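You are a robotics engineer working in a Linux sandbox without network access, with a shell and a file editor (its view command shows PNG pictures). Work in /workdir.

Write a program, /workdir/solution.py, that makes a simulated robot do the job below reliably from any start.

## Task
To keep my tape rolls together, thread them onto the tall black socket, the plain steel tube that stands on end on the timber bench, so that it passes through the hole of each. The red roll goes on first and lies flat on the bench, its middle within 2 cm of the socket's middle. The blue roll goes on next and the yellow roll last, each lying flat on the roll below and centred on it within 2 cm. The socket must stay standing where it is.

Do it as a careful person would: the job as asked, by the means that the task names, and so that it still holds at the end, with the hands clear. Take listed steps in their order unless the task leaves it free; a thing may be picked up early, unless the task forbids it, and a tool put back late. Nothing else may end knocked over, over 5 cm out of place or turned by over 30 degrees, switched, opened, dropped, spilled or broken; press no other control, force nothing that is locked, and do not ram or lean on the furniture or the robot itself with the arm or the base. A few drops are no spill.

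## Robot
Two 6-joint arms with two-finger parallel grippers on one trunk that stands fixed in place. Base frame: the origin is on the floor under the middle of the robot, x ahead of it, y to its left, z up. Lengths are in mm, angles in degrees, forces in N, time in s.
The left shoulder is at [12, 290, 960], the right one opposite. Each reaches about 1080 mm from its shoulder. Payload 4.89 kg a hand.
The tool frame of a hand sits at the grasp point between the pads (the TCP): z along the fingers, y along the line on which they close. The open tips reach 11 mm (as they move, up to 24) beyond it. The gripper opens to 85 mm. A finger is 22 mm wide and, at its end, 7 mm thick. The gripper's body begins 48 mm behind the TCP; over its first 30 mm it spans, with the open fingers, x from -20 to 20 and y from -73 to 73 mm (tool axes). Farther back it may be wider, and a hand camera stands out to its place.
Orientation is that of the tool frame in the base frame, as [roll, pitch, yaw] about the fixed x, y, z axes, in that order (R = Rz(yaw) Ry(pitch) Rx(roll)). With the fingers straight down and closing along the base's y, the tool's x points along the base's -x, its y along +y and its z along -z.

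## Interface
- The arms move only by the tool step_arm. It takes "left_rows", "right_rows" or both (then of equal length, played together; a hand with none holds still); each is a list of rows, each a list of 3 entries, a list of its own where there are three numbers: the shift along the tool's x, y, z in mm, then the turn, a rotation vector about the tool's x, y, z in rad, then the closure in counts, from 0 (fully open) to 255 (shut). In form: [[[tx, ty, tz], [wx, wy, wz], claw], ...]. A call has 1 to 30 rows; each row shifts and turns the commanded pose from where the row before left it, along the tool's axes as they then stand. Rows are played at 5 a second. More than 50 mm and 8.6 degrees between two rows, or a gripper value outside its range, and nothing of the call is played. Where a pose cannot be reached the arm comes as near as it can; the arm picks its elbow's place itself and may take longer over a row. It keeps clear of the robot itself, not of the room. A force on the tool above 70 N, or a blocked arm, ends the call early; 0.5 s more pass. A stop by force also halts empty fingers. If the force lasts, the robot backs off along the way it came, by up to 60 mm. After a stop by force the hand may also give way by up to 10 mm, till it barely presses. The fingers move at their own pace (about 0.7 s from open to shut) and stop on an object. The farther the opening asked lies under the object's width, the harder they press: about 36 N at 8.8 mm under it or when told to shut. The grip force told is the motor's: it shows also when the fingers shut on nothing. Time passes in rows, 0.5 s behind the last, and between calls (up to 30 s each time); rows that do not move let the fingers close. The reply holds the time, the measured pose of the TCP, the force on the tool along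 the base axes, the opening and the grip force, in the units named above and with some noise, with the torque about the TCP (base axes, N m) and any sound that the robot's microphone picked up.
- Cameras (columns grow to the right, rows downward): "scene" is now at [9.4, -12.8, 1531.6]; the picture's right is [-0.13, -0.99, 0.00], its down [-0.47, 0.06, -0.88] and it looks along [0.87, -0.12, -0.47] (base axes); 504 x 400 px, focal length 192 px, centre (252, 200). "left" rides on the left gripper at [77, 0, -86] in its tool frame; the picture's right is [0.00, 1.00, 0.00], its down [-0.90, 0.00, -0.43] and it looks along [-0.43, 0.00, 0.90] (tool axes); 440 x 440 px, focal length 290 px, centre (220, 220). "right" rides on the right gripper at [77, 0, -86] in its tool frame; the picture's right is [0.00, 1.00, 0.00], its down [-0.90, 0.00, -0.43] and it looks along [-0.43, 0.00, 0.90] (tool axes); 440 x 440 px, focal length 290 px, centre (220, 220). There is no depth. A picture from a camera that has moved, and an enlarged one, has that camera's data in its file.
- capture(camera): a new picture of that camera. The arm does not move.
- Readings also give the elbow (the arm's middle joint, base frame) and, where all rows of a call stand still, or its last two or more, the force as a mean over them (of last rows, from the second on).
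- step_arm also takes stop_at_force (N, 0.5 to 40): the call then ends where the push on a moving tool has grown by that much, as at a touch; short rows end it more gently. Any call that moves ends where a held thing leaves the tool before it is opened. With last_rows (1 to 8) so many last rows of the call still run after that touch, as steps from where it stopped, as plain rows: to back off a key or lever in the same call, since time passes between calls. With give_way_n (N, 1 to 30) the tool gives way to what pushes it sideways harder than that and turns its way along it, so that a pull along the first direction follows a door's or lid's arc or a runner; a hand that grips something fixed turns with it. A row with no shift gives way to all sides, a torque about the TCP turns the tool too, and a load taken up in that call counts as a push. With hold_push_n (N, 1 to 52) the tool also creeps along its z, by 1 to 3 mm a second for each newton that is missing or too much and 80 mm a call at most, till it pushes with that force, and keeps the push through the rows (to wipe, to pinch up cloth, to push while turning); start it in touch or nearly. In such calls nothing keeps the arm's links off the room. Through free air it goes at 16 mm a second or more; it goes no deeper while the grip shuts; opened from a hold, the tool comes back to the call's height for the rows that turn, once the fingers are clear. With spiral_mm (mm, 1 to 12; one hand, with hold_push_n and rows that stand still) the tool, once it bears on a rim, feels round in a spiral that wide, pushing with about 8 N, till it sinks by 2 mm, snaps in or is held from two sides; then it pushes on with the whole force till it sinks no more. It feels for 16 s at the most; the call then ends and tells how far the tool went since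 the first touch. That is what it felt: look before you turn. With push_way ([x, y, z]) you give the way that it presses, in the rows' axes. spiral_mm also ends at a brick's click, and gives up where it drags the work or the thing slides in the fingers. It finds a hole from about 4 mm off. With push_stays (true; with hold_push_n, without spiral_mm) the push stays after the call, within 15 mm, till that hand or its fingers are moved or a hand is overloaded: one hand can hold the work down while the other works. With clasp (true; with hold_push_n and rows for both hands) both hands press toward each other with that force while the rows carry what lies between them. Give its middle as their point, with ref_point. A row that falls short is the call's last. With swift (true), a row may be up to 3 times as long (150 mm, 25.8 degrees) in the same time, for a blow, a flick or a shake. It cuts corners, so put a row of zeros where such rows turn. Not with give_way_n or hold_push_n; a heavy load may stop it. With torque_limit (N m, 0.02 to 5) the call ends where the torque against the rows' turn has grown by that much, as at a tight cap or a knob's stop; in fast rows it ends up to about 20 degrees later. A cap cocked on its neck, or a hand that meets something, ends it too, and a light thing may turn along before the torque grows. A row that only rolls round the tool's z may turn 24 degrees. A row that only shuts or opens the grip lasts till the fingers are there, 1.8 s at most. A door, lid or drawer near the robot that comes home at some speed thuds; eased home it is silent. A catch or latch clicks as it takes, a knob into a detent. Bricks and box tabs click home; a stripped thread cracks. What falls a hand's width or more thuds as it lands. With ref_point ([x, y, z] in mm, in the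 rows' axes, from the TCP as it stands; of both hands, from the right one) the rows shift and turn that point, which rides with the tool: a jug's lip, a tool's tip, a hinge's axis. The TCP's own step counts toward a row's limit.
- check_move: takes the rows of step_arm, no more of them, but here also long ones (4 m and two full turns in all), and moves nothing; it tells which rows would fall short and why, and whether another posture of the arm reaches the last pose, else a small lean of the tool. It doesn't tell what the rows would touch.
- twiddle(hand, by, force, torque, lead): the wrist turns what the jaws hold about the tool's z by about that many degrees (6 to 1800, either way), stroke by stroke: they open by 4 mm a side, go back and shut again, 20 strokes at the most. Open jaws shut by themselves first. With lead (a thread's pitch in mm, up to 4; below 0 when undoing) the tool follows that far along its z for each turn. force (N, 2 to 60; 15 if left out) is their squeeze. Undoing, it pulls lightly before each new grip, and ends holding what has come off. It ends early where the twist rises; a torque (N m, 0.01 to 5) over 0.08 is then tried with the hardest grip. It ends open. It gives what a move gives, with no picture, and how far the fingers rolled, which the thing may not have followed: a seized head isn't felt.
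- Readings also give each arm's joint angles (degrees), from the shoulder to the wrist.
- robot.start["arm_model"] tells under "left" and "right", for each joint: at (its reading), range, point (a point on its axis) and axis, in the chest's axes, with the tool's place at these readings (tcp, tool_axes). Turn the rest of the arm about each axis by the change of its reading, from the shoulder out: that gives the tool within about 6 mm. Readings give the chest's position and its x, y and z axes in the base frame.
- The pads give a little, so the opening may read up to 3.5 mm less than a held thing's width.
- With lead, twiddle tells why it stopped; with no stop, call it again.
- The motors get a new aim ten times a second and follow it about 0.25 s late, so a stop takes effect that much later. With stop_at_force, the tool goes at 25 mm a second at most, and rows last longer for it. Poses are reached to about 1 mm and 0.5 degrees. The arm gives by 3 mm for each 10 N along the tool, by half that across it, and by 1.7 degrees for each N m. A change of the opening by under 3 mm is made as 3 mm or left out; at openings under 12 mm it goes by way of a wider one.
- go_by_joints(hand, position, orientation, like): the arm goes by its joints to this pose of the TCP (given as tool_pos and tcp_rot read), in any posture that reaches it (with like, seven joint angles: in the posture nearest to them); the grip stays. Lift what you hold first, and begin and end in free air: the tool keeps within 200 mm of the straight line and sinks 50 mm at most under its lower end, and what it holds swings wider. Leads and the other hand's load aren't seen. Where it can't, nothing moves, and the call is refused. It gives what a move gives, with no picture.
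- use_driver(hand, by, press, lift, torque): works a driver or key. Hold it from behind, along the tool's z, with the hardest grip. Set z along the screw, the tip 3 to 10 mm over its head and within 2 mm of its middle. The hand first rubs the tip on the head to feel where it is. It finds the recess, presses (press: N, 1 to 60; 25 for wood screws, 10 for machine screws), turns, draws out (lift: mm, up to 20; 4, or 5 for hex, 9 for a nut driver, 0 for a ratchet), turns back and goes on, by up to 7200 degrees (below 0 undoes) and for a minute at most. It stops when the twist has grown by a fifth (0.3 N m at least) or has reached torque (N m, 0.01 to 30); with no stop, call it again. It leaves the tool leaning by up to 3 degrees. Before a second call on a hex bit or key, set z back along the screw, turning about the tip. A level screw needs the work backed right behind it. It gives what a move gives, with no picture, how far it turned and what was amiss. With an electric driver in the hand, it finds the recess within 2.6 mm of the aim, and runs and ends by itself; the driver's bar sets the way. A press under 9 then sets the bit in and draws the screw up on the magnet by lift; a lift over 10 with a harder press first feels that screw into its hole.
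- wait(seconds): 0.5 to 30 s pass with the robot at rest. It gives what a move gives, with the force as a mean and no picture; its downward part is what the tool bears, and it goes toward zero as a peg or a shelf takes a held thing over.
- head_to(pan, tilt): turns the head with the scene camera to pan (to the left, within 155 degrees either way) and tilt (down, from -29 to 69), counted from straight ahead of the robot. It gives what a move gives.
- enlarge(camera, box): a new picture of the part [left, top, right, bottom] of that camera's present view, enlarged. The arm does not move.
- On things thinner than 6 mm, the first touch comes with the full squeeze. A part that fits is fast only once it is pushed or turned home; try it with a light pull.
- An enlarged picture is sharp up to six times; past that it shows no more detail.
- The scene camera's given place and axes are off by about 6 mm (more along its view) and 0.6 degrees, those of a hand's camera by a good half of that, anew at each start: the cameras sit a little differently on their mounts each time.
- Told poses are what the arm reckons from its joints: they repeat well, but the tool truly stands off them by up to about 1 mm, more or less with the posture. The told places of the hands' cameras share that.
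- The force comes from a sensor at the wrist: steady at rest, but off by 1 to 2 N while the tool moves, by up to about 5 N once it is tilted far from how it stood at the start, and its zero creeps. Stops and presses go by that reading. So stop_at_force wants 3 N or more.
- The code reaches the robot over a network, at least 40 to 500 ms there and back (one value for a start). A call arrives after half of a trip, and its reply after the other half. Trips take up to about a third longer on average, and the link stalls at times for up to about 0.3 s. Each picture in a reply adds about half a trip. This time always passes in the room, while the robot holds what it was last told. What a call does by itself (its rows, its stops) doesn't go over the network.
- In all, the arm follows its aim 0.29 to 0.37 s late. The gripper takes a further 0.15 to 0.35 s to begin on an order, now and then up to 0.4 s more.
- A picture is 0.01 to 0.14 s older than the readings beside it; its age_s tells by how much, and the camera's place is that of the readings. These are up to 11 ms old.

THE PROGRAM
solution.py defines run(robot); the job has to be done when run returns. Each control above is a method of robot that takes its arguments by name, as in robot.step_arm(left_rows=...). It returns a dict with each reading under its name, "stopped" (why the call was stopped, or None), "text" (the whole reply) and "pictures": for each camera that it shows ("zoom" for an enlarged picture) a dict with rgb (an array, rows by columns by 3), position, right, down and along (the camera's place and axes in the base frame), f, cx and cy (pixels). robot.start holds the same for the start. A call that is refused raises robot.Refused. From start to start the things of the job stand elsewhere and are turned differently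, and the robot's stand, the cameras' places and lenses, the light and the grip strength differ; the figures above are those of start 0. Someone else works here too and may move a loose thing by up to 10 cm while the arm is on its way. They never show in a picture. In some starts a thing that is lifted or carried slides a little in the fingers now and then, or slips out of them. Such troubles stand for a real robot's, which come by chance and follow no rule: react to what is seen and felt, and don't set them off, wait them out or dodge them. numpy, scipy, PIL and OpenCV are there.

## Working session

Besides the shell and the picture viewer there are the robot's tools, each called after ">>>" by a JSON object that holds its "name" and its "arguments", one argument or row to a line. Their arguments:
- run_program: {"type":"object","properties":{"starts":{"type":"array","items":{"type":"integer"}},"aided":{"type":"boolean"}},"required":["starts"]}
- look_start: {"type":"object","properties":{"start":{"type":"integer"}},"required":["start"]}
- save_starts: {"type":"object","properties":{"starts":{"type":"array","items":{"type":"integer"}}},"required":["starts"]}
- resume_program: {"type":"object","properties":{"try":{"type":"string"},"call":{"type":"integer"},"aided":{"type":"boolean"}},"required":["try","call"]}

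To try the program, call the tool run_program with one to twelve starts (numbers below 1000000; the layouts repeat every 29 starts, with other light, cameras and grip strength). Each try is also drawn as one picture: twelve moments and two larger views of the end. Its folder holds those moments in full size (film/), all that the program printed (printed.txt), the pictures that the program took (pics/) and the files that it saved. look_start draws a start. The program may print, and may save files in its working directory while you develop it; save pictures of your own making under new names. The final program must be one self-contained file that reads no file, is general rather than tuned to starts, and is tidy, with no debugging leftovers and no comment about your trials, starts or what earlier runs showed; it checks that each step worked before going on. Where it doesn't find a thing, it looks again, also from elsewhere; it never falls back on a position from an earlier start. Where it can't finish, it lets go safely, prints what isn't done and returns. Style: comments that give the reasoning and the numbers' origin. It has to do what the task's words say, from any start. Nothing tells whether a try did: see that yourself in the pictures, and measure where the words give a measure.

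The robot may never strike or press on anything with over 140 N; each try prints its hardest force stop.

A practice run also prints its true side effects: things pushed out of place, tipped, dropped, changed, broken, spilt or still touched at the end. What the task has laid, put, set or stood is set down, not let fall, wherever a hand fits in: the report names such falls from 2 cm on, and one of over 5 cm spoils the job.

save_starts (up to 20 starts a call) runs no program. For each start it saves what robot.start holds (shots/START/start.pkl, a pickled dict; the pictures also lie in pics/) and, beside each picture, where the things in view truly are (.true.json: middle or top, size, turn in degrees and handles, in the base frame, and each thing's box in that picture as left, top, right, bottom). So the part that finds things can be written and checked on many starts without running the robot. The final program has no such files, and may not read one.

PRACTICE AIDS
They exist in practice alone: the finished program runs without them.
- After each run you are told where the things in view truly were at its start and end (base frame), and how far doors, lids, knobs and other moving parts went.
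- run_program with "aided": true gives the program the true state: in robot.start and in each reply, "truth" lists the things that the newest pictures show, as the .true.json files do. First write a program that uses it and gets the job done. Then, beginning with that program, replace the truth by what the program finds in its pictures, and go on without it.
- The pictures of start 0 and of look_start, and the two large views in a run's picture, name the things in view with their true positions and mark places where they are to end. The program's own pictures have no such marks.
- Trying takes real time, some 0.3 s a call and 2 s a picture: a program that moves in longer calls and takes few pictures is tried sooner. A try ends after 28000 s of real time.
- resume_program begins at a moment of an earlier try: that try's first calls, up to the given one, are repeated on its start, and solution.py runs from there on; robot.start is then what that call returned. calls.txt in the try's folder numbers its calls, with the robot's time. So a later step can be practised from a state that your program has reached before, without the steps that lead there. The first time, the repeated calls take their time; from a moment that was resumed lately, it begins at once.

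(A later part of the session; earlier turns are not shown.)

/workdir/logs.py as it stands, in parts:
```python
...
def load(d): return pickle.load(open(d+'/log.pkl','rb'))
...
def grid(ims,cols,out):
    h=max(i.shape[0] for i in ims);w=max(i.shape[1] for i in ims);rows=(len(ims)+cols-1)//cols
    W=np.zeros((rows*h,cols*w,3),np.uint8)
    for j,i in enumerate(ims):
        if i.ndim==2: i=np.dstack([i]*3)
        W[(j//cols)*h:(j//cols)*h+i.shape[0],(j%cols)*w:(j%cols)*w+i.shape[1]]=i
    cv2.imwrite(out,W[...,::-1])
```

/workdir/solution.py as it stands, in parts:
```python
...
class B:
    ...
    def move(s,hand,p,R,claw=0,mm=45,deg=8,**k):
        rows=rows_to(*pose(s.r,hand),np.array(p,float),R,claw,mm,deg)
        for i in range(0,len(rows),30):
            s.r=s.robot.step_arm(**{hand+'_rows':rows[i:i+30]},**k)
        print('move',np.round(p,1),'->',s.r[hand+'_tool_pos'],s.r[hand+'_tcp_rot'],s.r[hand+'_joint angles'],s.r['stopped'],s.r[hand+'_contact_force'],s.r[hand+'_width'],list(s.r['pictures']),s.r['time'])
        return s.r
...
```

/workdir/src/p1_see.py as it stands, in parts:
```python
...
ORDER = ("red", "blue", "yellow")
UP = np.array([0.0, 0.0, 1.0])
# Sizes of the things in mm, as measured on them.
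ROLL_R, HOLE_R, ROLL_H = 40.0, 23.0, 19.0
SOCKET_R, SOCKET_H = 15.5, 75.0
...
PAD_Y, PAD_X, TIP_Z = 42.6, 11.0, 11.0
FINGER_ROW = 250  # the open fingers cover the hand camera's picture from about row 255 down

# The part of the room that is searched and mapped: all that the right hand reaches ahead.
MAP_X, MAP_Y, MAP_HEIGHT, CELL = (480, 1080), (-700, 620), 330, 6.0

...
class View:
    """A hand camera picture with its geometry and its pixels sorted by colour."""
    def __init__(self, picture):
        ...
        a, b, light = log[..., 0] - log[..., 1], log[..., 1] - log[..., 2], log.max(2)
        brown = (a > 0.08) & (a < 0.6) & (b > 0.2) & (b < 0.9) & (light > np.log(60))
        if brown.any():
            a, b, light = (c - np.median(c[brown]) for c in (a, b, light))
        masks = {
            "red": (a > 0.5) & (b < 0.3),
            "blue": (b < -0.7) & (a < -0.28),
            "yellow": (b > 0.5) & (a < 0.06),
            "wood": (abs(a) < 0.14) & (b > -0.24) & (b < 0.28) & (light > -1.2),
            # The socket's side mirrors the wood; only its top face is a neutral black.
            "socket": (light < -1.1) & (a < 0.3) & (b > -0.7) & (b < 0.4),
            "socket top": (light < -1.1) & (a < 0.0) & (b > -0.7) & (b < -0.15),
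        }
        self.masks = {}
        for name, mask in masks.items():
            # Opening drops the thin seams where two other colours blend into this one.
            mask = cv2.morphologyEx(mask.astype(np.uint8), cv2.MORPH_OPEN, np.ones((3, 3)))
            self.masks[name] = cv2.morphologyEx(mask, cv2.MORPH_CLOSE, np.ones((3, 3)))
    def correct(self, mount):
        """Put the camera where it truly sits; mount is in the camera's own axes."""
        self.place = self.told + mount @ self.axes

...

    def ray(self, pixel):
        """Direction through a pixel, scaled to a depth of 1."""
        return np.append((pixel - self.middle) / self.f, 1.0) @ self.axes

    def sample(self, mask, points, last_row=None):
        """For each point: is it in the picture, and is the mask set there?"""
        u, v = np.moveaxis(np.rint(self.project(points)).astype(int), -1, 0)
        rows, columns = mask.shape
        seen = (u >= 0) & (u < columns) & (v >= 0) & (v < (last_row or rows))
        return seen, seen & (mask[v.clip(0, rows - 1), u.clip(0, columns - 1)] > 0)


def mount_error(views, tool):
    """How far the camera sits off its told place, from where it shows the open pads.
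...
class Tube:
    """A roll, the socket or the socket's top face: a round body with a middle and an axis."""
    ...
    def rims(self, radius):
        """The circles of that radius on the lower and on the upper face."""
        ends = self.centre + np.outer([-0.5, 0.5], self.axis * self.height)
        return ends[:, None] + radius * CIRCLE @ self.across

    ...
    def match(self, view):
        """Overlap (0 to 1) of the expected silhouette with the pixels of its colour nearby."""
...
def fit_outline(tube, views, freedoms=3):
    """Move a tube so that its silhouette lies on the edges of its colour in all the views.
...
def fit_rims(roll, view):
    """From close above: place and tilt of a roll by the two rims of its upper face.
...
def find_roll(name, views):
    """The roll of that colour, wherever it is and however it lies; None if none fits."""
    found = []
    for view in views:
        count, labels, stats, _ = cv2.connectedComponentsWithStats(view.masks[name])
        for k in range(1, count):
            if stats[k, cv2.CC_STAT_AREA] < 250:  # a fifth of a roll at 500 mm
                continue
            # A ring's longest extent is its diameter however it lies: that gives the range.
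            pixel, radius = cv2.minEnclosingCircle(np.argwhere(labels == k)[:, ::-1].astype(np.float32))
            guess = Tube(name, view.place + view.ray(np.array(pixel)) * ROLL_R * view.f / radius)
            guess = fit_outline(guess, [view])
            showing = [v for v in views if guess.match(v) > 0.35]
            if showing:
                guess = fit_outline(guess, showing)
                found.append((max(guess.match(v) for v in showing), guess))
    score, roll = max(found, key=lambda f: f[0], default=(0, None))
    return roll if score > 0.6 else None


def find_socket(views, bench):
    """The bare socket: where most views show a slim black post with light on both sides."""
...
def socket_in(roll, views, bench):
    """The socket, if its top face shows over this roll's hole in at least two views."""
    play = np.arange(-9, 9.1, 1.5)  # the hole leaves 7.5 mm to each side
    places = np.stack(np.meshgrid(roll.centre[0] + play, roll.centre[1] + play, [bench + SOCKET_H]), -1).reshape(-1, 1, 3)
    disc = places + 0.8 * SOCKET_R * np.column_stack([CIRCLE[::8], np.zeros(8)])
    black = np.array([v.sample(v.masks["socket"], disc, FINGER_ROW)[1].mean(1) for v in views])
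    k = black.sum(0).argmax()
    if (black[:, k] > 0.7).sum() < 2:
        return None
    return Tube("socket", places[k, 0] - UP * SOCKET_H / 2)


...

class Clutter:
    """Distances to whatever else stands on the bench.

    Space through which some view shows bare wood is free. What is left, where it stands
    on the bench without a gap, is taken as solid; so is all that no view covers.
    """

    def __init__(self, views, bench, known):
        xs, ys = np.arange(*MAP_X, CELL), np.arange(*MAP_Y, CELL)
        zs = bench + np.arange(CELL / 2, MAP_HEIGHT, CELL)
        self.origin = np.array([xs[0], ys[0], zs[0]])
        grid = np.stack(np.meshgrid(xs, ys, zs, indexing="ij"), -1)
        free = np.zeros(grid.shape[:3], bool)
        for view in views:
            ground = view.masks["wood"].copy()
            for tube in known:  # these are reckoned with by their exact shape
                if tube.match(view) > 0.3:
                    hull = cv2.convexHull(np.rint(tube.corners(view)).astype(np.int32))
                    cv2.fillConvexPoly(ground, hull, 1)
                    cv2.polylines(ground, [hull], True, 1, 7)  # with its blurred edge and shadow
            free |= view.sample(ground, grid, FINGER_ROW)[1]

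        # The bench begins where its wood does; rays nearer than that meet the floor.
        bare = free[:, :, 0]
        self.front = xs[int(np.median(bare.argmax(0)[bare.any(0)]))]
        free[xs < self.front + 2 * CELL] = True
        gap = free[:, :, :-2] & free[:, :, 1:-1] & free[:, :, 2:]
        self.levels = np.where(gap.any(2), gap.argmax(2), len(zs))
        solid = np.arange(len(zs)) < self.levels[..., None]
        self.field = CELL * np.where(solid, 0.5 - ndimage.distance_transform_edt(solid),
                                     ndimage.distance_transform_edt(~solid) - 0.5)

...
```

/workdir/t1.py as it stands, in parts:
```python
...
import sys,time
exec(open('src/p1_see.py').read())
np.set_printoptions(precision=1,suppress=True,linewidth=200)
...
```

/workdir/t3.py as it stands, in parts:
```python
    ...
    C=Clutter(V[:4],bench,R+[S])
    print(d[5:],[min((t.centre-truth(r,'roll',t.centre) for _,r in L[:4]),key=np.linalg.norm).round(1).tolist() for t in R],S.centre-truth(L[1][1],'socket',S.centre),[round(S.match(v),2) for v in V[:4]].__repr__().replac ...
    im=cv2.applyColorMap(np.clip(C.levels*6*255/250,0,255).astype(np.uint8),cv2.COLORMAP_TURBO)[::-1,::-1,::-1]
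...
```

```bash
cd /workdir; python3 - <<'E'
s=open('src/p1_see.py').read()
s=s.replace("ROLL_R, HOLE_R, ROLL_H = 40.0, 23.0, 19.0","ROLL_R, HOLE_R, ROLL_H = 39.6, 23.7, 19.0")
s=s.replace('''            "wood": (abs(a) < 0.14) & (b > -0.24) & (b < 0.28) & (light > -1.2),
''','''            "wood": (a > -0.1) & (a < 0.14) & (b > -0.18) & (b < 0.28) & (light > -1.2),
            "pale": (light > -0.8) & (a < -0.05) & (b > -0.7) & (b < -0.22),
''')
s=s.replace('''    def ray(self, pixel):
        """Direction through a pixel, scaled to a depth of 1."""
        return np.append((pixel - self.middle) / self.f, 1.0) @ self.axes
''','''    def rays(self, pixels):
        """Directions through pixels, scaled to a depth of 1."""
        return (pixels - self.middle) / self.f @ self.axes[:2] + self.axes[2]
''').replace("view.ray(np.array(pixel))","view.rays(np.array(pixel))")
s=s.replace("# the hole leaves 7.5 mm to each side","# the hole leaves 8 mm to each side")
s=s.replace('''class Clutter:''','''def flat_cloth(view, views, bench):
    """Mask of the pale patches that lie flat, such as a rag.

    Laid onto the bench's plane, the outline of a flat thing is the same from another
    place too; of a pale tin only the foot, about a quarter of its outline, agrees.
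    """
    cloth = np.zeros_like(view.masks["pale"])
    contours, _ = cv2.findContours(view.masks["pale"][:FINGER_ROW], cv2.RETR_EXTERNAL, cv2.CHAIN_APPROX_NONE)
    for contour in contours:
        pixels = contour[:, 0]
        pixels = pixels[((pixels > 0) & (pixels < [cloth.shape[1] - 1, FINGER_ROW - 1])).all(1)]
        if len(pixels) < 60:
            continue
        rays = view.rays(pixels)
        points = view.place + rays * (bench + 2 - view.place[2]) / rays[:, 2:]
        for other in views:
            if np.linalg.norm(other.place - view.place) > 150:
                edge = cv2.morphologyEx(other.masks["pale"], cv2.MORPH_GRADIENT, np.ones((9, 9)))
                seen, agrees = other.sample(edge, points, FINGER_ROW)
                if seen.mean() > 0.5 and agrees.sum() > 0.8 * seen.sum():
                    cv2.fillPoly(cloth, [contour], 1)
    return cv2.dilate(cloth, np.ones((9, 9)))


class Clutter:''')
s=s.replace('''            ground = view.masks["wood"].copy()
''','''            ground = view.masks["wood"].copy()
''').replace('''            free |= view.sample(ground, grid, FINGER_ROW)[1]
''','''            bare |= view.sample(ground, grid[:, :, 0], FINGER_ROW)[1]
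            free |= view.sample(ground | flat_cloth(view, views, bench), grid, FINGER_ROW)[1]
''').replace('''        free = np.zeros(grid.shape[:3], bool)
''','''        free, bare = np.zeros(grid.shape[:3], bool), np.zeros(grid.shape[:2], bool)
''').replace('''        bare = free[:, :, 0]
        self.front = xs[int(np.median(bare.argmax(0)[bare.any(0)]))]
        free[xs < self.front + 2 * CELL] = True
''','''        before = xs < xs[int(np.median(bare.argmax(0)[bare.any(0)]))] + 3 * CELL
        free[before], bare[before] = True, False
        # Places on the bare bench, and how far it stays bare around each of them.
        self.spots, self.room = grid[:, :, 0][bare] - UP * CELL / 2, CELL * ndimage.distance_transform_edt(bare)[bare]

''')
open('src/p1_see.py','w').write(s)
E
cat > src/p2_arm.py <<'E'


# ---------------------------------------------------------------- the arm

def turn(vector):
    return cv2.Rodrigues(np.asarray(vector, float))[0]


def turn_between(first, second):
    """Rotation vector from one set of axes to another, in the first one's axes."""
    return Rotation.from_matrix(first.T @ second).as_rotvec()


def heading(azimuth):
    return np.array([np.cos(np.radians(azimuth)), np.sin(np.radians(azimuth)), 0.0])


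def leaning(azimuth, lean=LEAN):
    """Tool axes: fingers down and forward along the azimuth, closing level, camera on top."""
    sine, cosine = np.sin(np.radians(lean)), np.cos(np.radians(lean))
    x, z = heading(azimuth) * cosine + UP * sine, heading(azimuth) * sine - UP * cosine
    return np.column_stack([x, np.cross(z, x), z])


def hand_points(opening):
    """Points on the hand's skin in tool axes, from the tips to 78 mm behind the TCP.

    The data sheet gives the tips and the body for open jaws; in between, the fingers
    widen as the hand camera shows them. Shut jaws reach 13 mm farther.
    """
    shut = 1 - opening / (2 * PAD_Y)
    points = []
    for z, outer, half in ((11, 50, 11), (0, 50, 11), (-3, 60, 11), (-14, 60, 11), (-26, 66, 14), (-37, 73, 14)):
        for y in (PAD_Y, outer):
            points += [(i * half, j * (y - shut * PAD_Y), z + 13 * shut) for i in (-1, 1) for j in (-1, 1)]
    points += [(x, y, z) for x in (-20, 20) for y in np.linspace(-73, 73, 13) for z in (-48, -63, -78)]
    return np.array(points, float)


class Pose:
    """A pose of the TCP with the joint angles that reach it."""

    def __init__(self, tcp, axes, joints):
        self.tcp, self.axes, self.joints = tcp, axes, joints

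    @property
    def side(self):
        """With the camera on top, the last joint stands near one of its two ends, so the
        hand can point either right (-1) or left (+1) of the arm's plane, not straight on."""
        return np.sign(self.joints[5])


class Model:
    """Kinematics and shape of the right arm."""

    MOVING = [0, 1, 3, 4, 5, 6]  # the third of the seven readings belongs to no joint

    def __init__(self, start):
        model = start["arm_model"]["right"]
        chest, origin = np.array(start["chest axes"]).T, np.array(start["chest position"])
        self.rest, self.range, points, axes = (np.array(model[key])[self.MOVING] for key in ("at", "range", "point", "axis"))
        self.points, self.axes = points @ chest.T + origin, axes @ chest.T
        self.axes /= np.linalg.norm(self.axes, axis=1, keepdims=True)
        self.tcp = chest @ model["tcp"] + origin
        self.tool = Rotation.from_matrix(chest @ np.array(model["tool_axes"]).T).as_matrix()

    def forward(self, joints):
        """The TCP, the tool axes, and a point on each joint's axis with its direction."""
        rotation, shift, points, axes = np.eye(3), np.zeros(3), [], []
        for point, axis, angle in zip(self.points, self.axes, np.radians(joints - self.rest)):
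            points.append(rotation @ point + shift)
            axes.append(rotation @ axis)
            rotation = rotation @ turn(axis * angle)
            shift = points[-1] - rotation @ point
        return rotation @ self.tcp + shift, rotation @ self.tool, np.array(points), np.array(axes)

    def solve(self, tcp, axes):
        """The elbow-up Pose for this TCP, or None where a joint would be near its end."""
        joints = np.array([20.0, 30, 90, 160, 90, -180])  # hand leaning forward over the bench
        for _ in range(40):
            at, tool, points, directions = self.forward(joints)
            miss = np.r_[tcp - at, 300 * tool @ turn_between(tool, axes)]  # 1 rad counts as 300 mm
            if np.linalg.norm(miss) < 0.3:
                joints[5] = (joints[5] + 180) % 360 - 180
                spare = np.minimum(joints - self.range[:, 0], self.range[:, 1] - joints)
                # A stretched elbow and a flat wrist are singular: keep off both.
                usable = spare.min() > 5 and spare[2] > 12 and 25 < joints[4] < 155
                return Pose(tcp, axes, joints) if usable else None
            jacobian = np.vstack([np.cross(directions, at - points).T, 300 * directions.T])
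            step = np.degrees(np.linalg.solve(jacobian.T @ jacobian + 25 * np.eye(6), jacobian.T @ miss))
            joints += step * min(1, 20 / abs(step).max())
        return None

    def shape(self, joints, hand):
        """Middles and radii of balls that cover the hand, the wrist and the forearm."""
        tcp, tool, (_, _, elbow, first, second, _), _ = self.forward(joints)
        third = tcp - 242 * tool[:, 2]  # where the last two axes cross
        balls = [tcp + hand @ tool.T, [tcp + tool @ [77, 0, -96]]]
        # The housings are 42 mm in radius in the head camera and end 70 mm past a crossing.
        for start, end in ((tcp - 105 * tool[:, 2], third), (third, second), (second, first), (elbow, first)):
            length = np.linalg.norm(end - start)
            balls.append(np.linspace(start, end + 30 * (end - start) / length, int(length / 25) + 3))
        balls = np.vstack(balls)
        radii = np.full(len(balls), 44.0)
        radii[:len(hand)], radii[len(hand)] = 0.0, 28.0  # skin points; the camera's case
        return balls, radii


class Trouble(Exception):
    """A step did not work; the job is taken up again from a fresh look."""


class Hand:
    """The right hand: moves, grip and camera."""

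    def __init__(self, robot):
        self.robot, self.state, self.model = robot, robot.start, Model(robot.start)
        self.claw, self.holding, self.mount = OPEN, False, None

    @property
    def pose(self):
        axes = Rotation.from_euler("xyz", self.state["right_tcp_rot"], degrees=True).as_matrix()
        joints = np.array(self.state["right_joint angles"])[Model.MOVING]
        return Pose(np.array(self.state["right_tool_pos"]), axes, joints)

    @property
    def roll_between_pads(self):
        # A roll reads 79 to 80 mm across; empty jaws go on to the 65 mm that GRIP asks.
        return 75 < self.state["right_width"] < 83

    def play(self, poses, guard=None):
        """Go through (tcp, axes) poses, one a row. True if a touch ended a guarded move."""
        tcp, axes, rows = self.pose.tcp, self.pose.axes, []
        for next_tcp, next_axes in poses:
            rows.append([((next_tcp - tcp) @ axes).tolist(), turn_between(axes, next_axes).tolist(), self.claw])
            tcp, axes = next_tcp, next_axes
        # The arm follows 0.3 s late: two still rows let it settle for a picture.
        rows += [[[0, 0, 0], [0, 0, 0], self.claw]] * 2
        options = {"stop_at_force": guard} if guard else {}
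        for first in range(0, len(rows), 30):
            self.state = self.robot.step_arm(right_rows=rows[first:first + 30], **options)
            stopped = self.state["stopped"]
            if self.holding and (not self.roll_between_pads or "left the tool" in (stopped or "")):
                self.holding = False
                raise Trouble("the roll slipped out of the fingers")
            if stopped and guard:
                return True
            if stopped:
                raise Trouble(f"the arm was stopped: {stopped}")
        if np.linalg.norm(self.pose.tcp - tcp) > 5:
            raise Trouble("the arm fell short of its aim")
        return False

    def line(self, tcp, step=30.0, guard=None):
        """Move straight without turning, by at most step mm a row."""
        now = self.pose
        count = int(np.linalg.norm(tcp - now.tcp) / step) + 1
        return self.play([(p, now.axes) for p in np.linspace(now.tcp, tcp, count + 1)[1:]], guard)

    def swing(self, route):
        """Go through Poses evenly in the joints, which keeps each joint within its range."""
        step = 30 if self.holding else 42  # mm a row; the limits are 50 mm and 8.6 degrees
        poses, last = [], self.pose
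        for goal in route:
            fine = [self.model.forward(q)[:2] for q in np.linspace(last.joints, goal.joints, 21)]
            need = max(max(np.linalg.norm(b[0] - a[0]) / step, np.degrees(np.linalg.norm(turn_between(a[1], b[1]))) / 7)
                       for a, b in zip(fine, fine[1:]))
            poses += [self.model.forward(q)[:2] for q in np.linspace(last.joints, goal.joints, int(20 * need) + 2)[1:]]
            last = goal
        self.play(poses)

    def jaws(self, claw):
        self.claw, self.holding = claw, False
        self.play([(self.pose.tcp, self.pose.axes)] * 3)  # they may start 0.75 s late

    def look(self):
        view = View(self.robot.capture(camera="right")["pictures"]["right"])
        if self.mount is not None:
            view.correct(self.mount)
        return view
E
cat > src/p3_job.py <<'E'


# ---------------------------------------------------------------- the bench as last seen

class Scene:
    """What a set of views shows: the bench's height, the socket, the rolls, the clutter."""

    def __init__(self, views, bench):
        rolls = {name: find_roll(name, views) for name in ORDER}
        rolls = {name: roll for name, roll in rolls.items() if roll}
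        if bench is None and rolls:
            bench = float(np.median([roll.bottom for roll in rolls.values()]))
        self.bench, self.loose, self.stack, self.socket, self.clutter = bench, rolls, [], None, None
        if bench is None:
            return
        for roll in sorted(rolls.values(), key=lambda r: r.bottom):
            around = socket_in(roll, views, bench)
            if around:
                self.socket, self.stack = around, self.rolls_up_to(roll, around, views)
        self.socket = self.socket or find_socket(views, bench)
        for roll in self.stack:
            self.loose.pop(roll.name, None)
        self.clutter = Clutter(views, bench, self.things)

    def rolls_up_to(self, top, socket, views):
        """The rolls on the socket; those under the top one show as bands of colour."""
        stack = []
        for level in range(round((top.bottom - self.bench) / ROLL_H)):
            middle = np.append(socket.centre[:2], self.bench + (level + 0.5) * ROLL_H)
            share = dict.fromkeys(ORDER, 0.0)
            for view in views:
                facing = np.degrees(np.arctan2(*(view.place - middle)[1::-1]))
                band = middle + ROLL_R * np.array([heading(facing + a) for a in range(-50, 51, 10)])
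                for name in ORDER:
                    share[name] += view.sample(view.masks[name], band, FINGER_ROW)[1].mean()
            share[top.name] = -1.0
            stack.append(Tube(max(share, key=share.get), middle))
        return stack + [top]

    @property
    def things(self):
        return [*self.loose.values(), *self.stack, *([self.socket] if self.socket else [])]

    @property
    def missing(self):
        seen = [thing.name for thing in self.things]
        return [name for name in ("socket", *ORDER) if name not in seen]

    def distance(self, points, but=()):
        gaps = [thing.distance(points) for thing in self.things if thing not in but]
        return np.min([self.clutter.distance(points), *gaps], axis=0)


# ---------------------------------------------------------------- the job

class Job:
    def __init__(self, robot):
        self.robot, self.hand = robot, Hand(robot)
        self.model = self.hand.model
        self.scene = self.bench = None
        self.carried = None  # the held roll's middle in tool axes

    # ---- planning

    def clearance(self, joints, but=(), opening=2 * PAD_Y):
        """The least gap between the arm, with what it carries, and the things on the bench."""
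        points = hand_points(opening)
        if self.hand.holding:
            rim = Tube("red", np.zeros(3)).rims(ROLL_R)[0, ::4] @ leaning(0)
            points = np.vstack([points, self.carried + rim])
        balls, radii = self.model.shape(joints, points)
        return (self.scene.distance(balls, but) - radii).min()

    def holds(self, middle, but):
        """For each side of the wrist, the roomiest way to hold a roll at this place.

        Gives {side: (clearance, Pose there, Pose at the carrying height above it)}.
        """
        best, worth = {}, {}
        for azimuth in range(-75, 91, 5):
            axes = leaning(azimuth)
            tcp = middle - SETBACK * heading(azimuth) + UP * (GRIP_HEIGHT - ROLL_H / 2)
            low = self.model.solve(tcp, axes)
            high = low and self.model.solve(np.append(tcp[:2], self.bench + CARRY_HEIGHT), axes)
            if not high or high.side != low.side:
                continue
            gap = self.clearance(low.joints, but)
            # Beyond ROOMY more room is worth nothing; then a straight wrist reaches best.
            value = min(gap, ROOMY) - 0.05 * abs(abs(low.joints[5]) - 162)
            if value > worth.get(low.side, -np.inf):
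                worth[low.side], best[low.side] = value, (gap, low, high)
        return best

    def travel(self, goal):
        """Go to a Pose: directly if that is clear, else by the lowest clear way over things."""
        now = self.hand.pose
        if self.scene is None:
            return self.hand.swing([goal])
        enough = min(ROOMY, self.clearance(now.joints), self.clearance(goal.joints)) - 5
        best, best_gap = None, -np.inf
        for level in np.arange(min(now.tcp[2], goal.tcp[2]), LOOK_HEIGHT + 41, 40):
            route = [self.model.solve(np.append(p.tcp[:2], level), p.axes)
                     for p in (now, goal) if level > p.tcp[2] + 1]
            if not all(route):
                continue
            route.append(goal)
            gap = min(self.clearance(q) for a, b in zip([now] + route, route)
                      for q in np.linspace(a.joints, b.joints, int(abs(a.joints - b.joints).max() / 2) + 3))
            if gap > best_gap:
                best, best_gap = route, gap
            if gap >= enough:
                break
        print("   travel", goal.tcp.round(), len(best), round(best_gap), round(enough)) #DBG
        if best_gap < min(0, enough):
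            raise Trouble("there is no clear way for the arm")
        self.hand.swing(best)

    def station(self, x, y, side=-1):
        """A Pose for a look over the bench, turned as little from straight ahead as may be."""
        poses = (self.model.solve(np.array([x, y, LOOK_HEIGHT]), leaning(azimuth))
                 for azimuth in sorted(range(-40, 81, 4), key=abs))
        return next(pose for pose in poses if pose and pose.side == side)

    def turn_wrist(self, side):
        """The last joint goes the long way round, high up and before the bench."""
        if self.hand.pose.side != side:
            self.travel(self.station(*STATIONS[1], side=-side))
            self.hand.swing([self.station(*STATIONS[1], side=side)])

    # ---- looking

    def park_left_arm(self):
        """Straight out to the left at its own height, clear of the right arm's sweep."""
        state = self.robot.start
        axes = Rotation.from_euler("xyz", state["left_tcp_rot"], degrees=True).as_matrix()
        way = (np.array(PARKING) - state["left_tool_pos"][:2]) @ axes[:2]
        count = int(np.linalg.norm(way) / 45) + 1
        self.hand.state = self.robot.step_arm(left_rows=[[(way / count).tolist(), [0, 0, 0], OPEN]] * count)

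    def survey(self):
        """Look along the bench; if something isn't seen, from further places too."""
        if self.scene:
            self.turn_wrist(-1)
        views = []
        for stations in (STATIONS, SPARE_STATIONS):
            if self.hand.pose.tcp[1] > 0:
                stations = stations[::-1]
            for x, y in stations:
                self.travel(self.station(x, y))
                views.append(self.hand.look())
            if self.hand.mount is None:
                mount, agreement = mount_error(views[::-1], (self.hand.pose.tcp, self.hand.pose.axes))
                if agreement < 0.7:
                    raise Trouble("the fingers don't show clearly in the hand camera")
                self.hand.mount = mount
                for view in views:
                    view.correct(mount)
            scene = Scene(views, self.bench)
            if scene.clutter:
                self.scene, self.bench = scene, scene.bench
            print("   scene", self.bench, [(t.name, t.centre.round(1).tolist()) for t in scene.things], len(scene.stack)) #DBG
            if not scene.missing:
                return
        raise Trouble("not found: " + ", ".join(scene.missing))

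    def roll_below(self, name, near, within):
        """The roll in a new picture from above, if it is so many mm from the given place."""
        view = self.hand.look()
        roll = find_roll(name, [view])
        if roll is None or np.linalg.norm(roll.centre - near) > within + 10:
            raise Trouble(f"the {name} roll is not where it was")
        roll = fit_rims(roll, view)
        print("   see", name, roll.centre.round(1), round(roll.tilt, 1), round(roll.match(view), 2)) #DBG
        if np.linalg.norm(roll.centre - near) > within or roll.match(view) < 0.7:
            raise Trouble(f"the {name} roll is not where it was")
        return roll, view

    def roll_in_hand(self, name):
        pose = self.hand.pose
        roll, view = self.roll_below(name, pose.tcp + pose.axes @ self.carried, 15)
        self.carried = (roll.centre - pose.tcp) @ pose.axes
        return roll, view

    # ---- handling

    def pick(self, roll, low, high):
        """Take the roll across its outside, checking its place twice on the way down."""
        hand, offset = self.hand, low.tcp - roll.centre
        self.travel(high)
        seen, _ = self.roll_below(roll.name, roll.centre, 12)
        hand.line(seen.centre + offset + UP * 35)  # the tips 19 mm over the roll
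        seen, _ = self.roll_below(roll.name, seen.centre, 8)
        aim = seen.centre + offset
        hand.line(np.append(aim[:2], hand.pose.tcp[2] - 8))
        if hand.line(aim, step=5, guard=TOUCH):
            if hand.pose.tcp[2] > aim[2] + 7:
                raise Trouble(f"a finger came down on something at the {roll.name} roll")
            hand.line(hand.pose.tcp + UP * 3)  # the tips are on the bench, and grow as they shut
        hand.jaws(GRIP)
        print("   grip", hand.state["right_width"], hand.state["right_grip_force"], hand.pose.tcp) #DBG
        if not hand.roll_between_pads:
            raise Trouble(f"the fingers missed the {roll.name} roll")
        seen, _ = self.roll_below(roll.name, hand.pose.tcp - offset, 7)
        hand.holding, self.carried = True, (seen.centre - hand.pose.tcp) @ hand.pose.axes
        del self.scene.loose[roll.name]
        hand.line(np.append(hand.pose.tcp[:2], high.tcp[2]), step=15)

    def lower(self, name, floor):
        """Lower the held roll until it lies at the height floor, then let go and rise."""
        hand = self.hand
        for _ in range(3):
            pose = hand.pose
            bottom = (pose.tcp + pose.axes @ self.carried)[2] - ROLL_H / 2
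            touched = hand.line(pose.tcp - UP * (bottom - floor + 6), step=5, guard=TOUCH)
            # The roll may have slid in the fingers, so its height is taken from a picture.
            view = hand.look()
            roll = fit_outline(Tube(name, hand.pose.tcp + hand.pose.axes @ self.carried), [view])
            print("   down", touched, hand.pose.tcp, round(roll.bottom - floor, 1)) #DBG
            if touched and roll.bottom < floor + 8:
                hand.jaws(OPEN)
                return self.rise()
            if touched:
                hand.line(hand.pose.tcp + UP * 3)
        raise Trouble(f"the {name} roll does not come down")

    def rise(self):
        tcp = self.hand.pose.tcp
        if self.bench is not None and tcp[2] < self.bench + CARRY_HEIGHT - 5:
            self.hand.line(np.append(tcp[:2], self.bench + CARRY_HEIGHT), step=15)

    def thread(self, name, high):
        """Bring the held roll's hole over the socket by sight, and lower it along it."""
        hand, scene = self.hand, self.scene
        self.travel(high)
        top = Tube("socket top", scene.socket.centre + UP * SOCKET_H / 2)
        for _ in range(4):
            # One picture shows both, so the camera's and the arm's errors cancel.
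            roll, view = self.roll_in_hand(name)
            top = fit_outline(top, [view], freedoms=2)
            print("   top", top.centre.round(1), round(top.match(view), 2)) #DBG
            if top.match(view) < 0.6:
                raise Trouble("the socket is not where it was")
            if roll.tilt > 10:  # at 10 degrees the hole has narrowed by 4 mm
                raise Trouble(f"the {name} roll hangs askew in the fingers")
            # Staying 1.5 mm short gives the palm that much more room behind the socket.
            forward = np.cross(UP, hand.pose.axes[:, 1])
            miss = (top.centre - roll.centre - 1.5 * forward) * [1, 1, 0]
            if np.linalg.norm(miss) < 1.5:
                self.lower(name, self.bench + len(scene.stack) * ROLL_H)
                scene.stack.append(Tube(name, np.append(top.centre[:2], self.bench + (len(scene.stack) + 0.5) * ROLL_H)))
                return
            hand.line(hand.pose.tcp + miss)
        raise Trouble("the hole does not come over the socket")

    def set_aside(self, name):
        """Put the held roll down on the nearest patch of bare bench with room around it."""
        scene, now = self.scene, self.hand.pose
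        spots = scene.clutter.spots[scene.clutter.room > ROLL_R + 10]
        room = scene.distance(spots + UP * ROLL_H / 2)
        worth = np.minimum(room, 110) - 0.15 * np.linalg.norm(spots[:, :2] - now.tcp[:2], axis=1)
        for k in np.argsort(-worth)[:200:20]:
            gap, _, high = self.holds(spots[k] + UP * ROLL_H / 2, ()).get(now.side, (-1, None, None))
            if gap > TIGHT:
                self.travel(high)
                self.lower(name, self.bench)
                scene.loose[name] = Tube(name, spots[k] + UP * ROLL_H / 2)
                return
        raise Trouble("there is no free place to put the roll down")

    def next_roll(self):
        scene = self.scene
        name = self.name = ORDER[len(scene.stack)]
        roll = scene.loose[name]
        goal = np.append(scene.socket.centre[:2], self.bench + (len(scene.stack) + 0.5) * ROLL_H)
        picks = self.holds(roll.centre, [roll])
        places = self.holds(goal, [roll, scene.socket, *scene.stack])
        # The wrist keeps its side while it holds a roll, so one side has to serve both ends.
        gaps = {side: min(picks[side][0], places[side][0]) for side in picks if side in places}
        print("   plan", name, {s: (round(v[0]), round(v[1].joints[5])) for s, v in picks.items()}, {s: (round(v[0]), round(v[1].joints[5])) for s, v in places.items()}) #DBG
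        side = max(gaps, key=lambda s: (min(gaps[s], ROOMY / 2), -s), default=None)
        if side is None or gaps[side] < TIGHT:
            raise Trouble(f"the hand has no room for the {name} roll")
        self.turn_wrist(side)
        self.pick(roll, *picks[side][1:])
        self.thread(name, places[side][2])

    def free_hand(self):
        """After a trouble: put down what is held, open, and rise."""
        if self.hand.holding:
            try:
                self.rise()
                self.set_aside(self.name)
            except Trouble as trouble:
                print(trouble)
        self.hand.jaws(OPEN)
        self.rise()

    def work(self):
        self.park_left_arm()
        for _ in range(ROUNDS):
            try:
                self.survey()
                if len(self.scene.stack) == len(ORDER):
                    return
                self.next_roll()
            except Trouble as trouble:
                print(trouble)
                self.free_hand()


def run(robot):
    job = Job(robot)
    job.work()
    print([t.name for t in job.scene.stack])
E
python3 - <<'E'
s=open('/workdir/src/p1_see.py').read()
s=s.replace('''
# The part of the room''','''
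# The grip. An upright hand would bring its palm (48 mm behind the TCP) down on the
# socket. Leaning by 46 degrees, with the TCP 3 mm short of the roll's middle, the
# palm's edge stays 24 mm from that middle, and the wrist 45 mm above the bench.
LEAN, SETBACK = 46.0, 3.0
GRIP_HEIGHT = 18.5    # of the TCP: the tips' corners hang 17 mm under it on a roll
CARRY_HEIGHT = 122.0  # of the TCP: the roll's underside passes 28 mm over the socket
OPEN, GRIP = 0, 66    # counts; 66 asks for 65 mm, which gives the full 36 N on a roll
TOUCH = 4.0           # N; the moving sensor is off by up to 2 N
TIGHT, ROOMY = 3.0, 30.0  # mm of clearance: the least that is used, and plenty
ROUNDS = 14

# Places of the TCP for looks over the bench, before its edge and at the height at which
# the hands start. From there the camera covers the bench's whole depth.
LOOK_HEIGHT = 1350.0
STATIONS = [(500, -290), (500, -100), (500, 90), (500, 280)]
SPARE_STATIONS = [(440, -460), (420, -200), (540, 0), (400, 190), (420, 380)]
PARKING = (280, 640)

# The part of the room''')
open('/workdir/src/p1_see.py','w').write(s)
E
cat > build.sh <<'E'
cat src/p1_see.py src/p2_arm.py src/p3_job.py > solution.py
[ "$1" = final ] && sed -i '/#DBG/d' solution.py
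python3 -m pyflakes solution.py 2>/dev/null; python3 -m py_compile solution.py
E
sh build.sh; sed -i 's/,C.front,/,/' t3.py; python3 t3.py | grep -c .; python3 - <<'E'
import pickle,numpy as np,time
from solution import *
class Rb: start=pickle.load(open('shots/0/start.pkl','rb'))
j=Job(Rb)
for s in STATIONS+SPARE_STATIONS: p=j.station(*s); print(s,p.joints.round(),np.degrees(np.arctan2(p.axes[1,2],p.axes[0,2])).round())
p=j.station(*STATIONS[1],side=1); print(p.joints.round(), np.cross(UP,leaning(0)[:,1]))
E
```

```text
27
(500, -290) [   7.  -23.   99.  120.  103. -167.] -12.0
(500, -100) [  32.   -9.   88.  121.  112. -157.] 0.0
(500, 90) [  49.   13.   64.  111.  123. -141.] 0.0
(500, 280) [  58.   43.   18.   95.  123. -141.] 8.0
(440, -460) [ -18.  -33.  103.  115.  103. -167.] -36.0
(420, -200) [  22.  -27.  101.  117.  106. -164.] 0.0
(540, 0) [  39.    5.   74.  118.  117. -151.] 0.0
(400, 190) [  63.   21.   51.   98.  130. -127.] 0.0
(420, 380) [  62.   46.   14.  103.  108. -161.] 36.0
[ 17. -15.  94. 124.  79. 169.] [ 1.  0. -0.]
```

View /workdir/v/a.png

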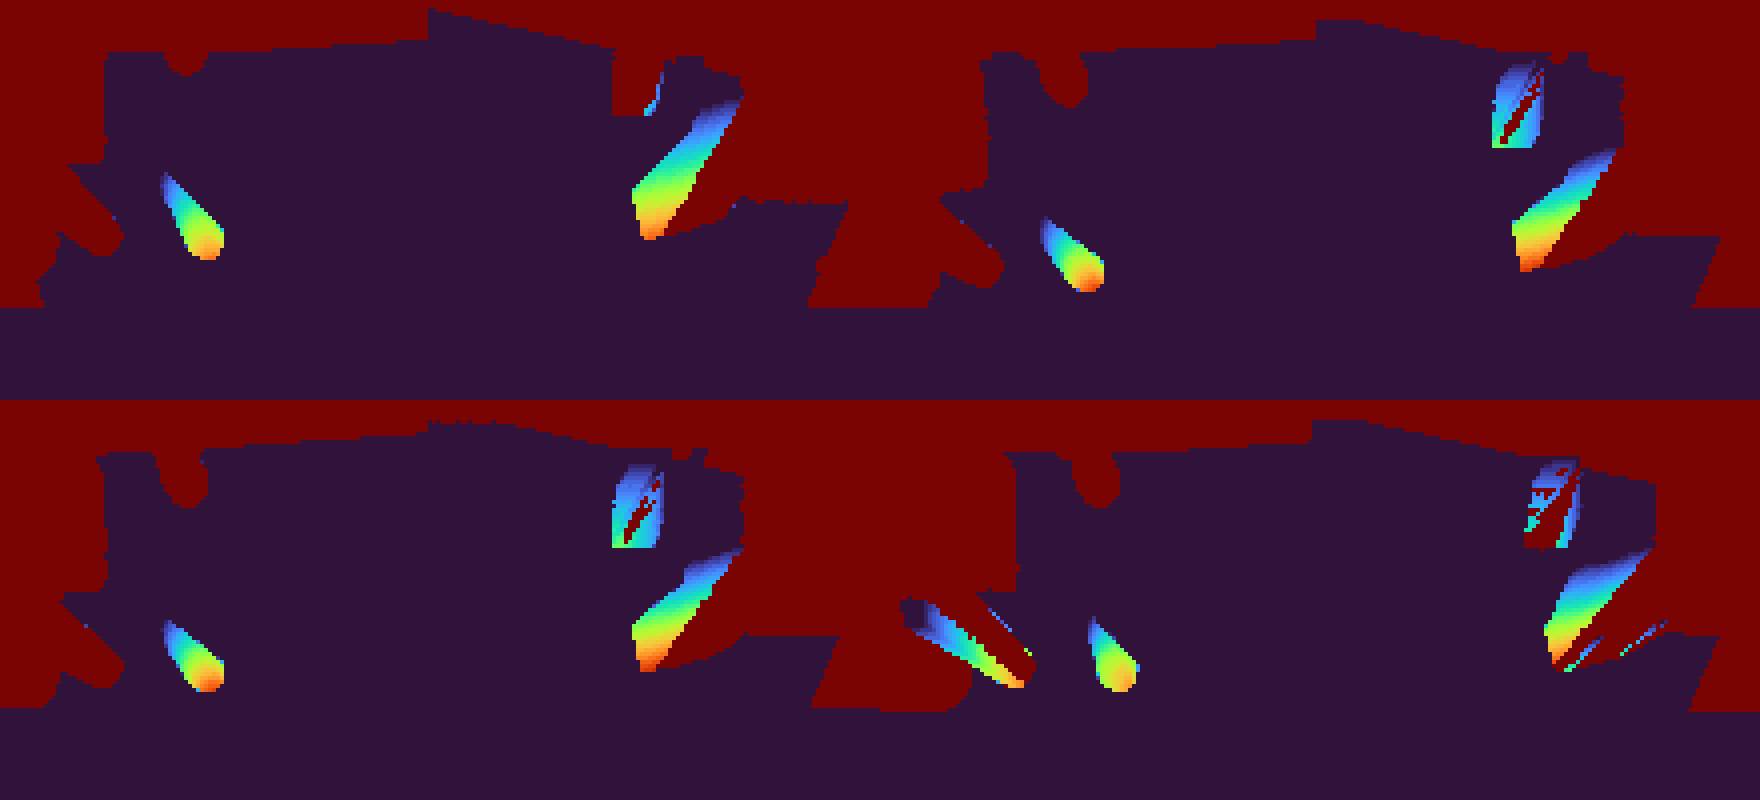

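>>> {"name": "run_program", "arguments": {
  "starts": [6]
}}

```text
start 6: the program ran to its end; ended at 172 s after 102 calls; force stops 0; side effects: none; picture: runs/007_start6/film.png
truly, at the start (base frame, mm): tape roll middle [689.0, 243.0, 1080.0], turned 76.0 degrees; tape roll middle [807.0, -91.0, 1079.0], turned -138.0 degrees; tape roll middle [662.0, 8.0, 1080.0], turned 67.0 degrees; impact socket middle [930.0, -2.0, 1107.0], turned -90.0 degrees; shop rag middle [644.0, -150.0, 1071.0], its own corners [[591.0, -51.0, 1071.0], [599.0, -250.0, 1071.0], [604.0, -252.0, 1073.0], [592.0, -54.0, 1074.0]], 52% lying open; polish tin middle [670.0, 360.0, 1130.0], turned -90.0 degrees
truly, at the end (base frame, mm): tape roll middle [928.0, -3.0, 1080.0], turned 44.0 degrees; timber bench middle part top [810.0, 590.0, 1070.0], turned -90.0 degrees; tape roll middle [928.0, -1.0, 1099.0], turned -136.0 degrees; tape roll middle [928.0, -2.0, 1118.0], turned 57.0 degrees; impact socket middle [930.0, -2.0, 1107.0], turned -90.0 degrees; polish tin middle [670.0, 360.0, 1130.0], turned -90.0 degrees; wax tin middle [680.0, 520.0, 1135.0], turned -90.0 degrees
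truly, parts that move: tackle box lid latch turns from 0 (shut) to 70 (open) degrees: 0 at the start, 0 to 0 on the way, 0 at the end; tackle box second drawer slides from 0 (shut) to 134 (open) mm: 0 at the start, 0 to 0 on the way, 0 at the end; tackle box top drawer slides from 0 (shut) to 134 (open) mm: 0 at the start, 0 to 0 on the way, 0 at the end; tackle box bottom drawer slides from 0 (shut) to 134 (open) mm: 0 at the start, 0 to 0 on the way, 0 at the end; black tool case lid turns from 0 (shut) to 105 (open) degrees: -0 at the start, -0 to -0 on the way, -0 at the end
-158), np.float64(1.0): (-6, 166)} {np.float64(-1.0): (55, -160), np.float64(1.0): (-16, 170)}
   travel [ 803.  -91. 1191.] 1 37 25
   see blue [ 806.9  -91.  1079.4] 2.5 1.0
   see blue [ 807.2  -91.1 1078.6] 0.5 0.99
   grip 79.6 28.3 [ 803.8  -90.5 1088.2]
   see blue [ 807.4  -90.9 1078.3] 0.7 0.96
the roll slipped out of the fingers
   travel [ 500. -290. 1350.] 1 28 25
   travel [ 500. -100. 1350.] 1 137 25
   travel [ 500.   90. 1350.] 1 140 25
   travel [ 500.  280. 1350.] 1 148 25
   scene 1068.7023171395804 [('blue', [807.9, -90.9, 1078.5]), ('yellow', [661.9, 7.2, 1079.1]), ('red', [926.9, -4.1, 1077.8]), ('socket', [917.9, -2.6, 1106.2])] 1
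   plan blue {np.float64(-1.0): (37, -158), np.float64(1.0): (-8, 166)} {np.float64(-1.0): (54, -160), np.float64(1.0): (-17, 170)}
   travel [ 805.  -90. 1191.] 1 37 25
   see blue [ 808.7  -90.  1079.4] 2.6 0.98
   see blue [ 809.   -90.1 1078.8] 0.5 0.99
   grip 79.2 27.8 [ 806.   -89.7 1088.3]
   see blue [ 809.2  -89.9 1078.4] 0.6 0.98
   travel [ 915.   -2. 1191.] 1 33 25
   see blue [ 917.8   -2.8 1180.4] 0.8 0.94
   top [ 928.9   -2.4 1143.7] 0.81
   see blue [ 927.5   -1.6 1181. ] 0.8 0.95
   top [ 929.1   -2.1 1143.7] 0.85
   down True [ 924.7   -1.5 1107.1] -0.6
   travel [ 500. -290. 1350.] 1 40 25
   travel [ 500. -100. 1350.] 1 141 25
   travel [ 500.   90. 1350.] 1 143 25
   travel [ 500.  280. 1350.] 1 148 25
   scene 1068.7023171395804 [('yellow', [662.0, 7.1, 1078.4]), ('red', [919.5, -2.8, 1078.2]), ('blue', [927.0, -2.8, 1097.4]), ('socket', [919.5, -2.8, 1106.2])] 2
   plan yellow {np.float64(-1.0): (145, -161), np.float64(1.0): (99, 161)} {np.float64(-1.0): (35, -160), np.float64(1.0): (-7, 170)}
   travel [ 659.    7. 1191.] 1 87 25
   see yellow [ 661.8    7.8 1079.6] 2.7 0.94
   see yellow [ 662.2    8.1 1078.6] 0.5 0.97
   grip 78.9 27.7 [ 659.1    7.3 1087.9]
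   see yellow [ 662.1    7.9 1078.7] 0.5 0.98
   travel [ 917.   -3. 1191.] 1 34 25
   see yellow [ 919.5   -2.6 1178.2] 0.7 0.98
   top [ 929.5   -2.1 1143.7] 0.82
   see yellow [ 928.4   -2.  1178.3] 0.7 0.95
   top [ 929.9   -2.3 1143.7] 0.94
   down True [ 925.3   -1.6 1130. ] 0.7
   travel [ 500. -290. 1350.] 1 41 25
   travel [ 500. -100. 1350.] 1 141 25
   travel [ 500.   90. 1350.] 1 144 25
   travel [ 500.  280. 1350.] 1 148 25
   scene 1068.7023171395804 [('red', [922.9, -2.6, 1078.2]), ('blue', [922.9, -2.6, 1097.2]), ('yellow', [931.9, -2.6, 1114.5]), ('socket', [922.9, -2.6, 1106.2])] 3
['red', 'blue', 'yellow']
```

```bash
cd /workdir; ls . src runs; grep -v travel runs/007_start6/printed.txt | head -24 | cut -c1-200
```

```text
.:
__pycache__
armfit.py
build.sh
col.py
evalclear.py
kin.py
logs.py
mot.py
pics
runs
sheet.py
shots
show.py
solution.py
src
start0
t1.py
t2.py
t3.py
t4.py
v

runs:
003_start0
004_start1
004_start10
004_start13
004_start3
004_start4
004_start6
004_start7
004_start9
005_start1
006_start13
006_start17
006_start3
006_start6
006_start7
006_start9
007_start6

src:
p1_see.py
p2_arm.py
p3_job.py
   scene 1068.7023171395804 [('red', [689.1, 242.2, 1078.2]), ('blue', [806.6, -91.9, 1077.8]), ('yellow', [661.8, 7.3, 1078.9]), ('socket', [927.0, -2.9, 1106.2])] 0
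   plan red {np.float64(-1.0): (31, -169), np.float64(1.0): (50, 160)} {np.float64(-1.0): (32, -160), np.float64(1.0): (-20, 169)}
   see red [ 688.8  242.9 1078.2] 0.6 0.96
   see red [ 689.   243.2 1078.3] 0.0 0.99
   grip 79.6 27.5 [ 685.7  241.2 1087.1]
   see red [ 689.4  242.8 1078.4] 0.7 0.98
   see red [ 930.6   -4.  1179.2] 6.2 0.98
   top [ 929.6   -2.1 1143.7] 0.79
   see red [ 928.6   -1.9 1179.7] 5.8 0.98
   top [ 929.7   -2.  1143.7] 0.8
   down True [ 922.6   -1.3 1092. ] 2.9
   scene 1068.7023171395804 [('blue', [806.3, -92.0, 1078.3]), ('yellow', [662.0, 7.2, 1078.6]), ('red', [926.6, -4.4, 1077.9]), ('socket', [917.6, -1.4, 1106.2])] 1
   plan blue {np.float64(-1.0): (37, -158), np.float64(1.0): (-6, 166)} {np.float64(-1.0): (55, -160), np.float64(1.0): (-16, 170)}
   see blue [ 806.9  -91.  1079.4] 2.5 1.0
   see blue [ 807.2  -91.1 1078.6] 0.5 0.99
   grip 79.6 28.3 [ 803.8  -90.5 1088.2]
   see blue [ 807.4  -90.9 1078.3] 0.7 0.96
the roll slipped out of the fingers
   scene 1068.7023171395804 [('blue', [807.9, -90.9, 1078.5]), ('yellow', [661.9, 7.2, 1079.1]), ('red', [926.9, -4.1, 1077.8]), ('socket', [917.9, -2.6, 1106.2])] 1
   plan blue {np.float64(-1.0): (37, -158), np.float64(1.0): (-8, 166)} {np.float64(-1.0): (54, -160), np.float64(1.0): (-17, 170)}
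   see blue [ 808.7  -90.  1079.4] 2.6 0.98
   see blue [ 809.   -90.1 1078.8] 0.5 0.99
   grip 79.2 27.8 [ 806.   -89.7 1088.3]
   see blue [ 809.2  -89.9 1078.4] 0.6 0.98
```

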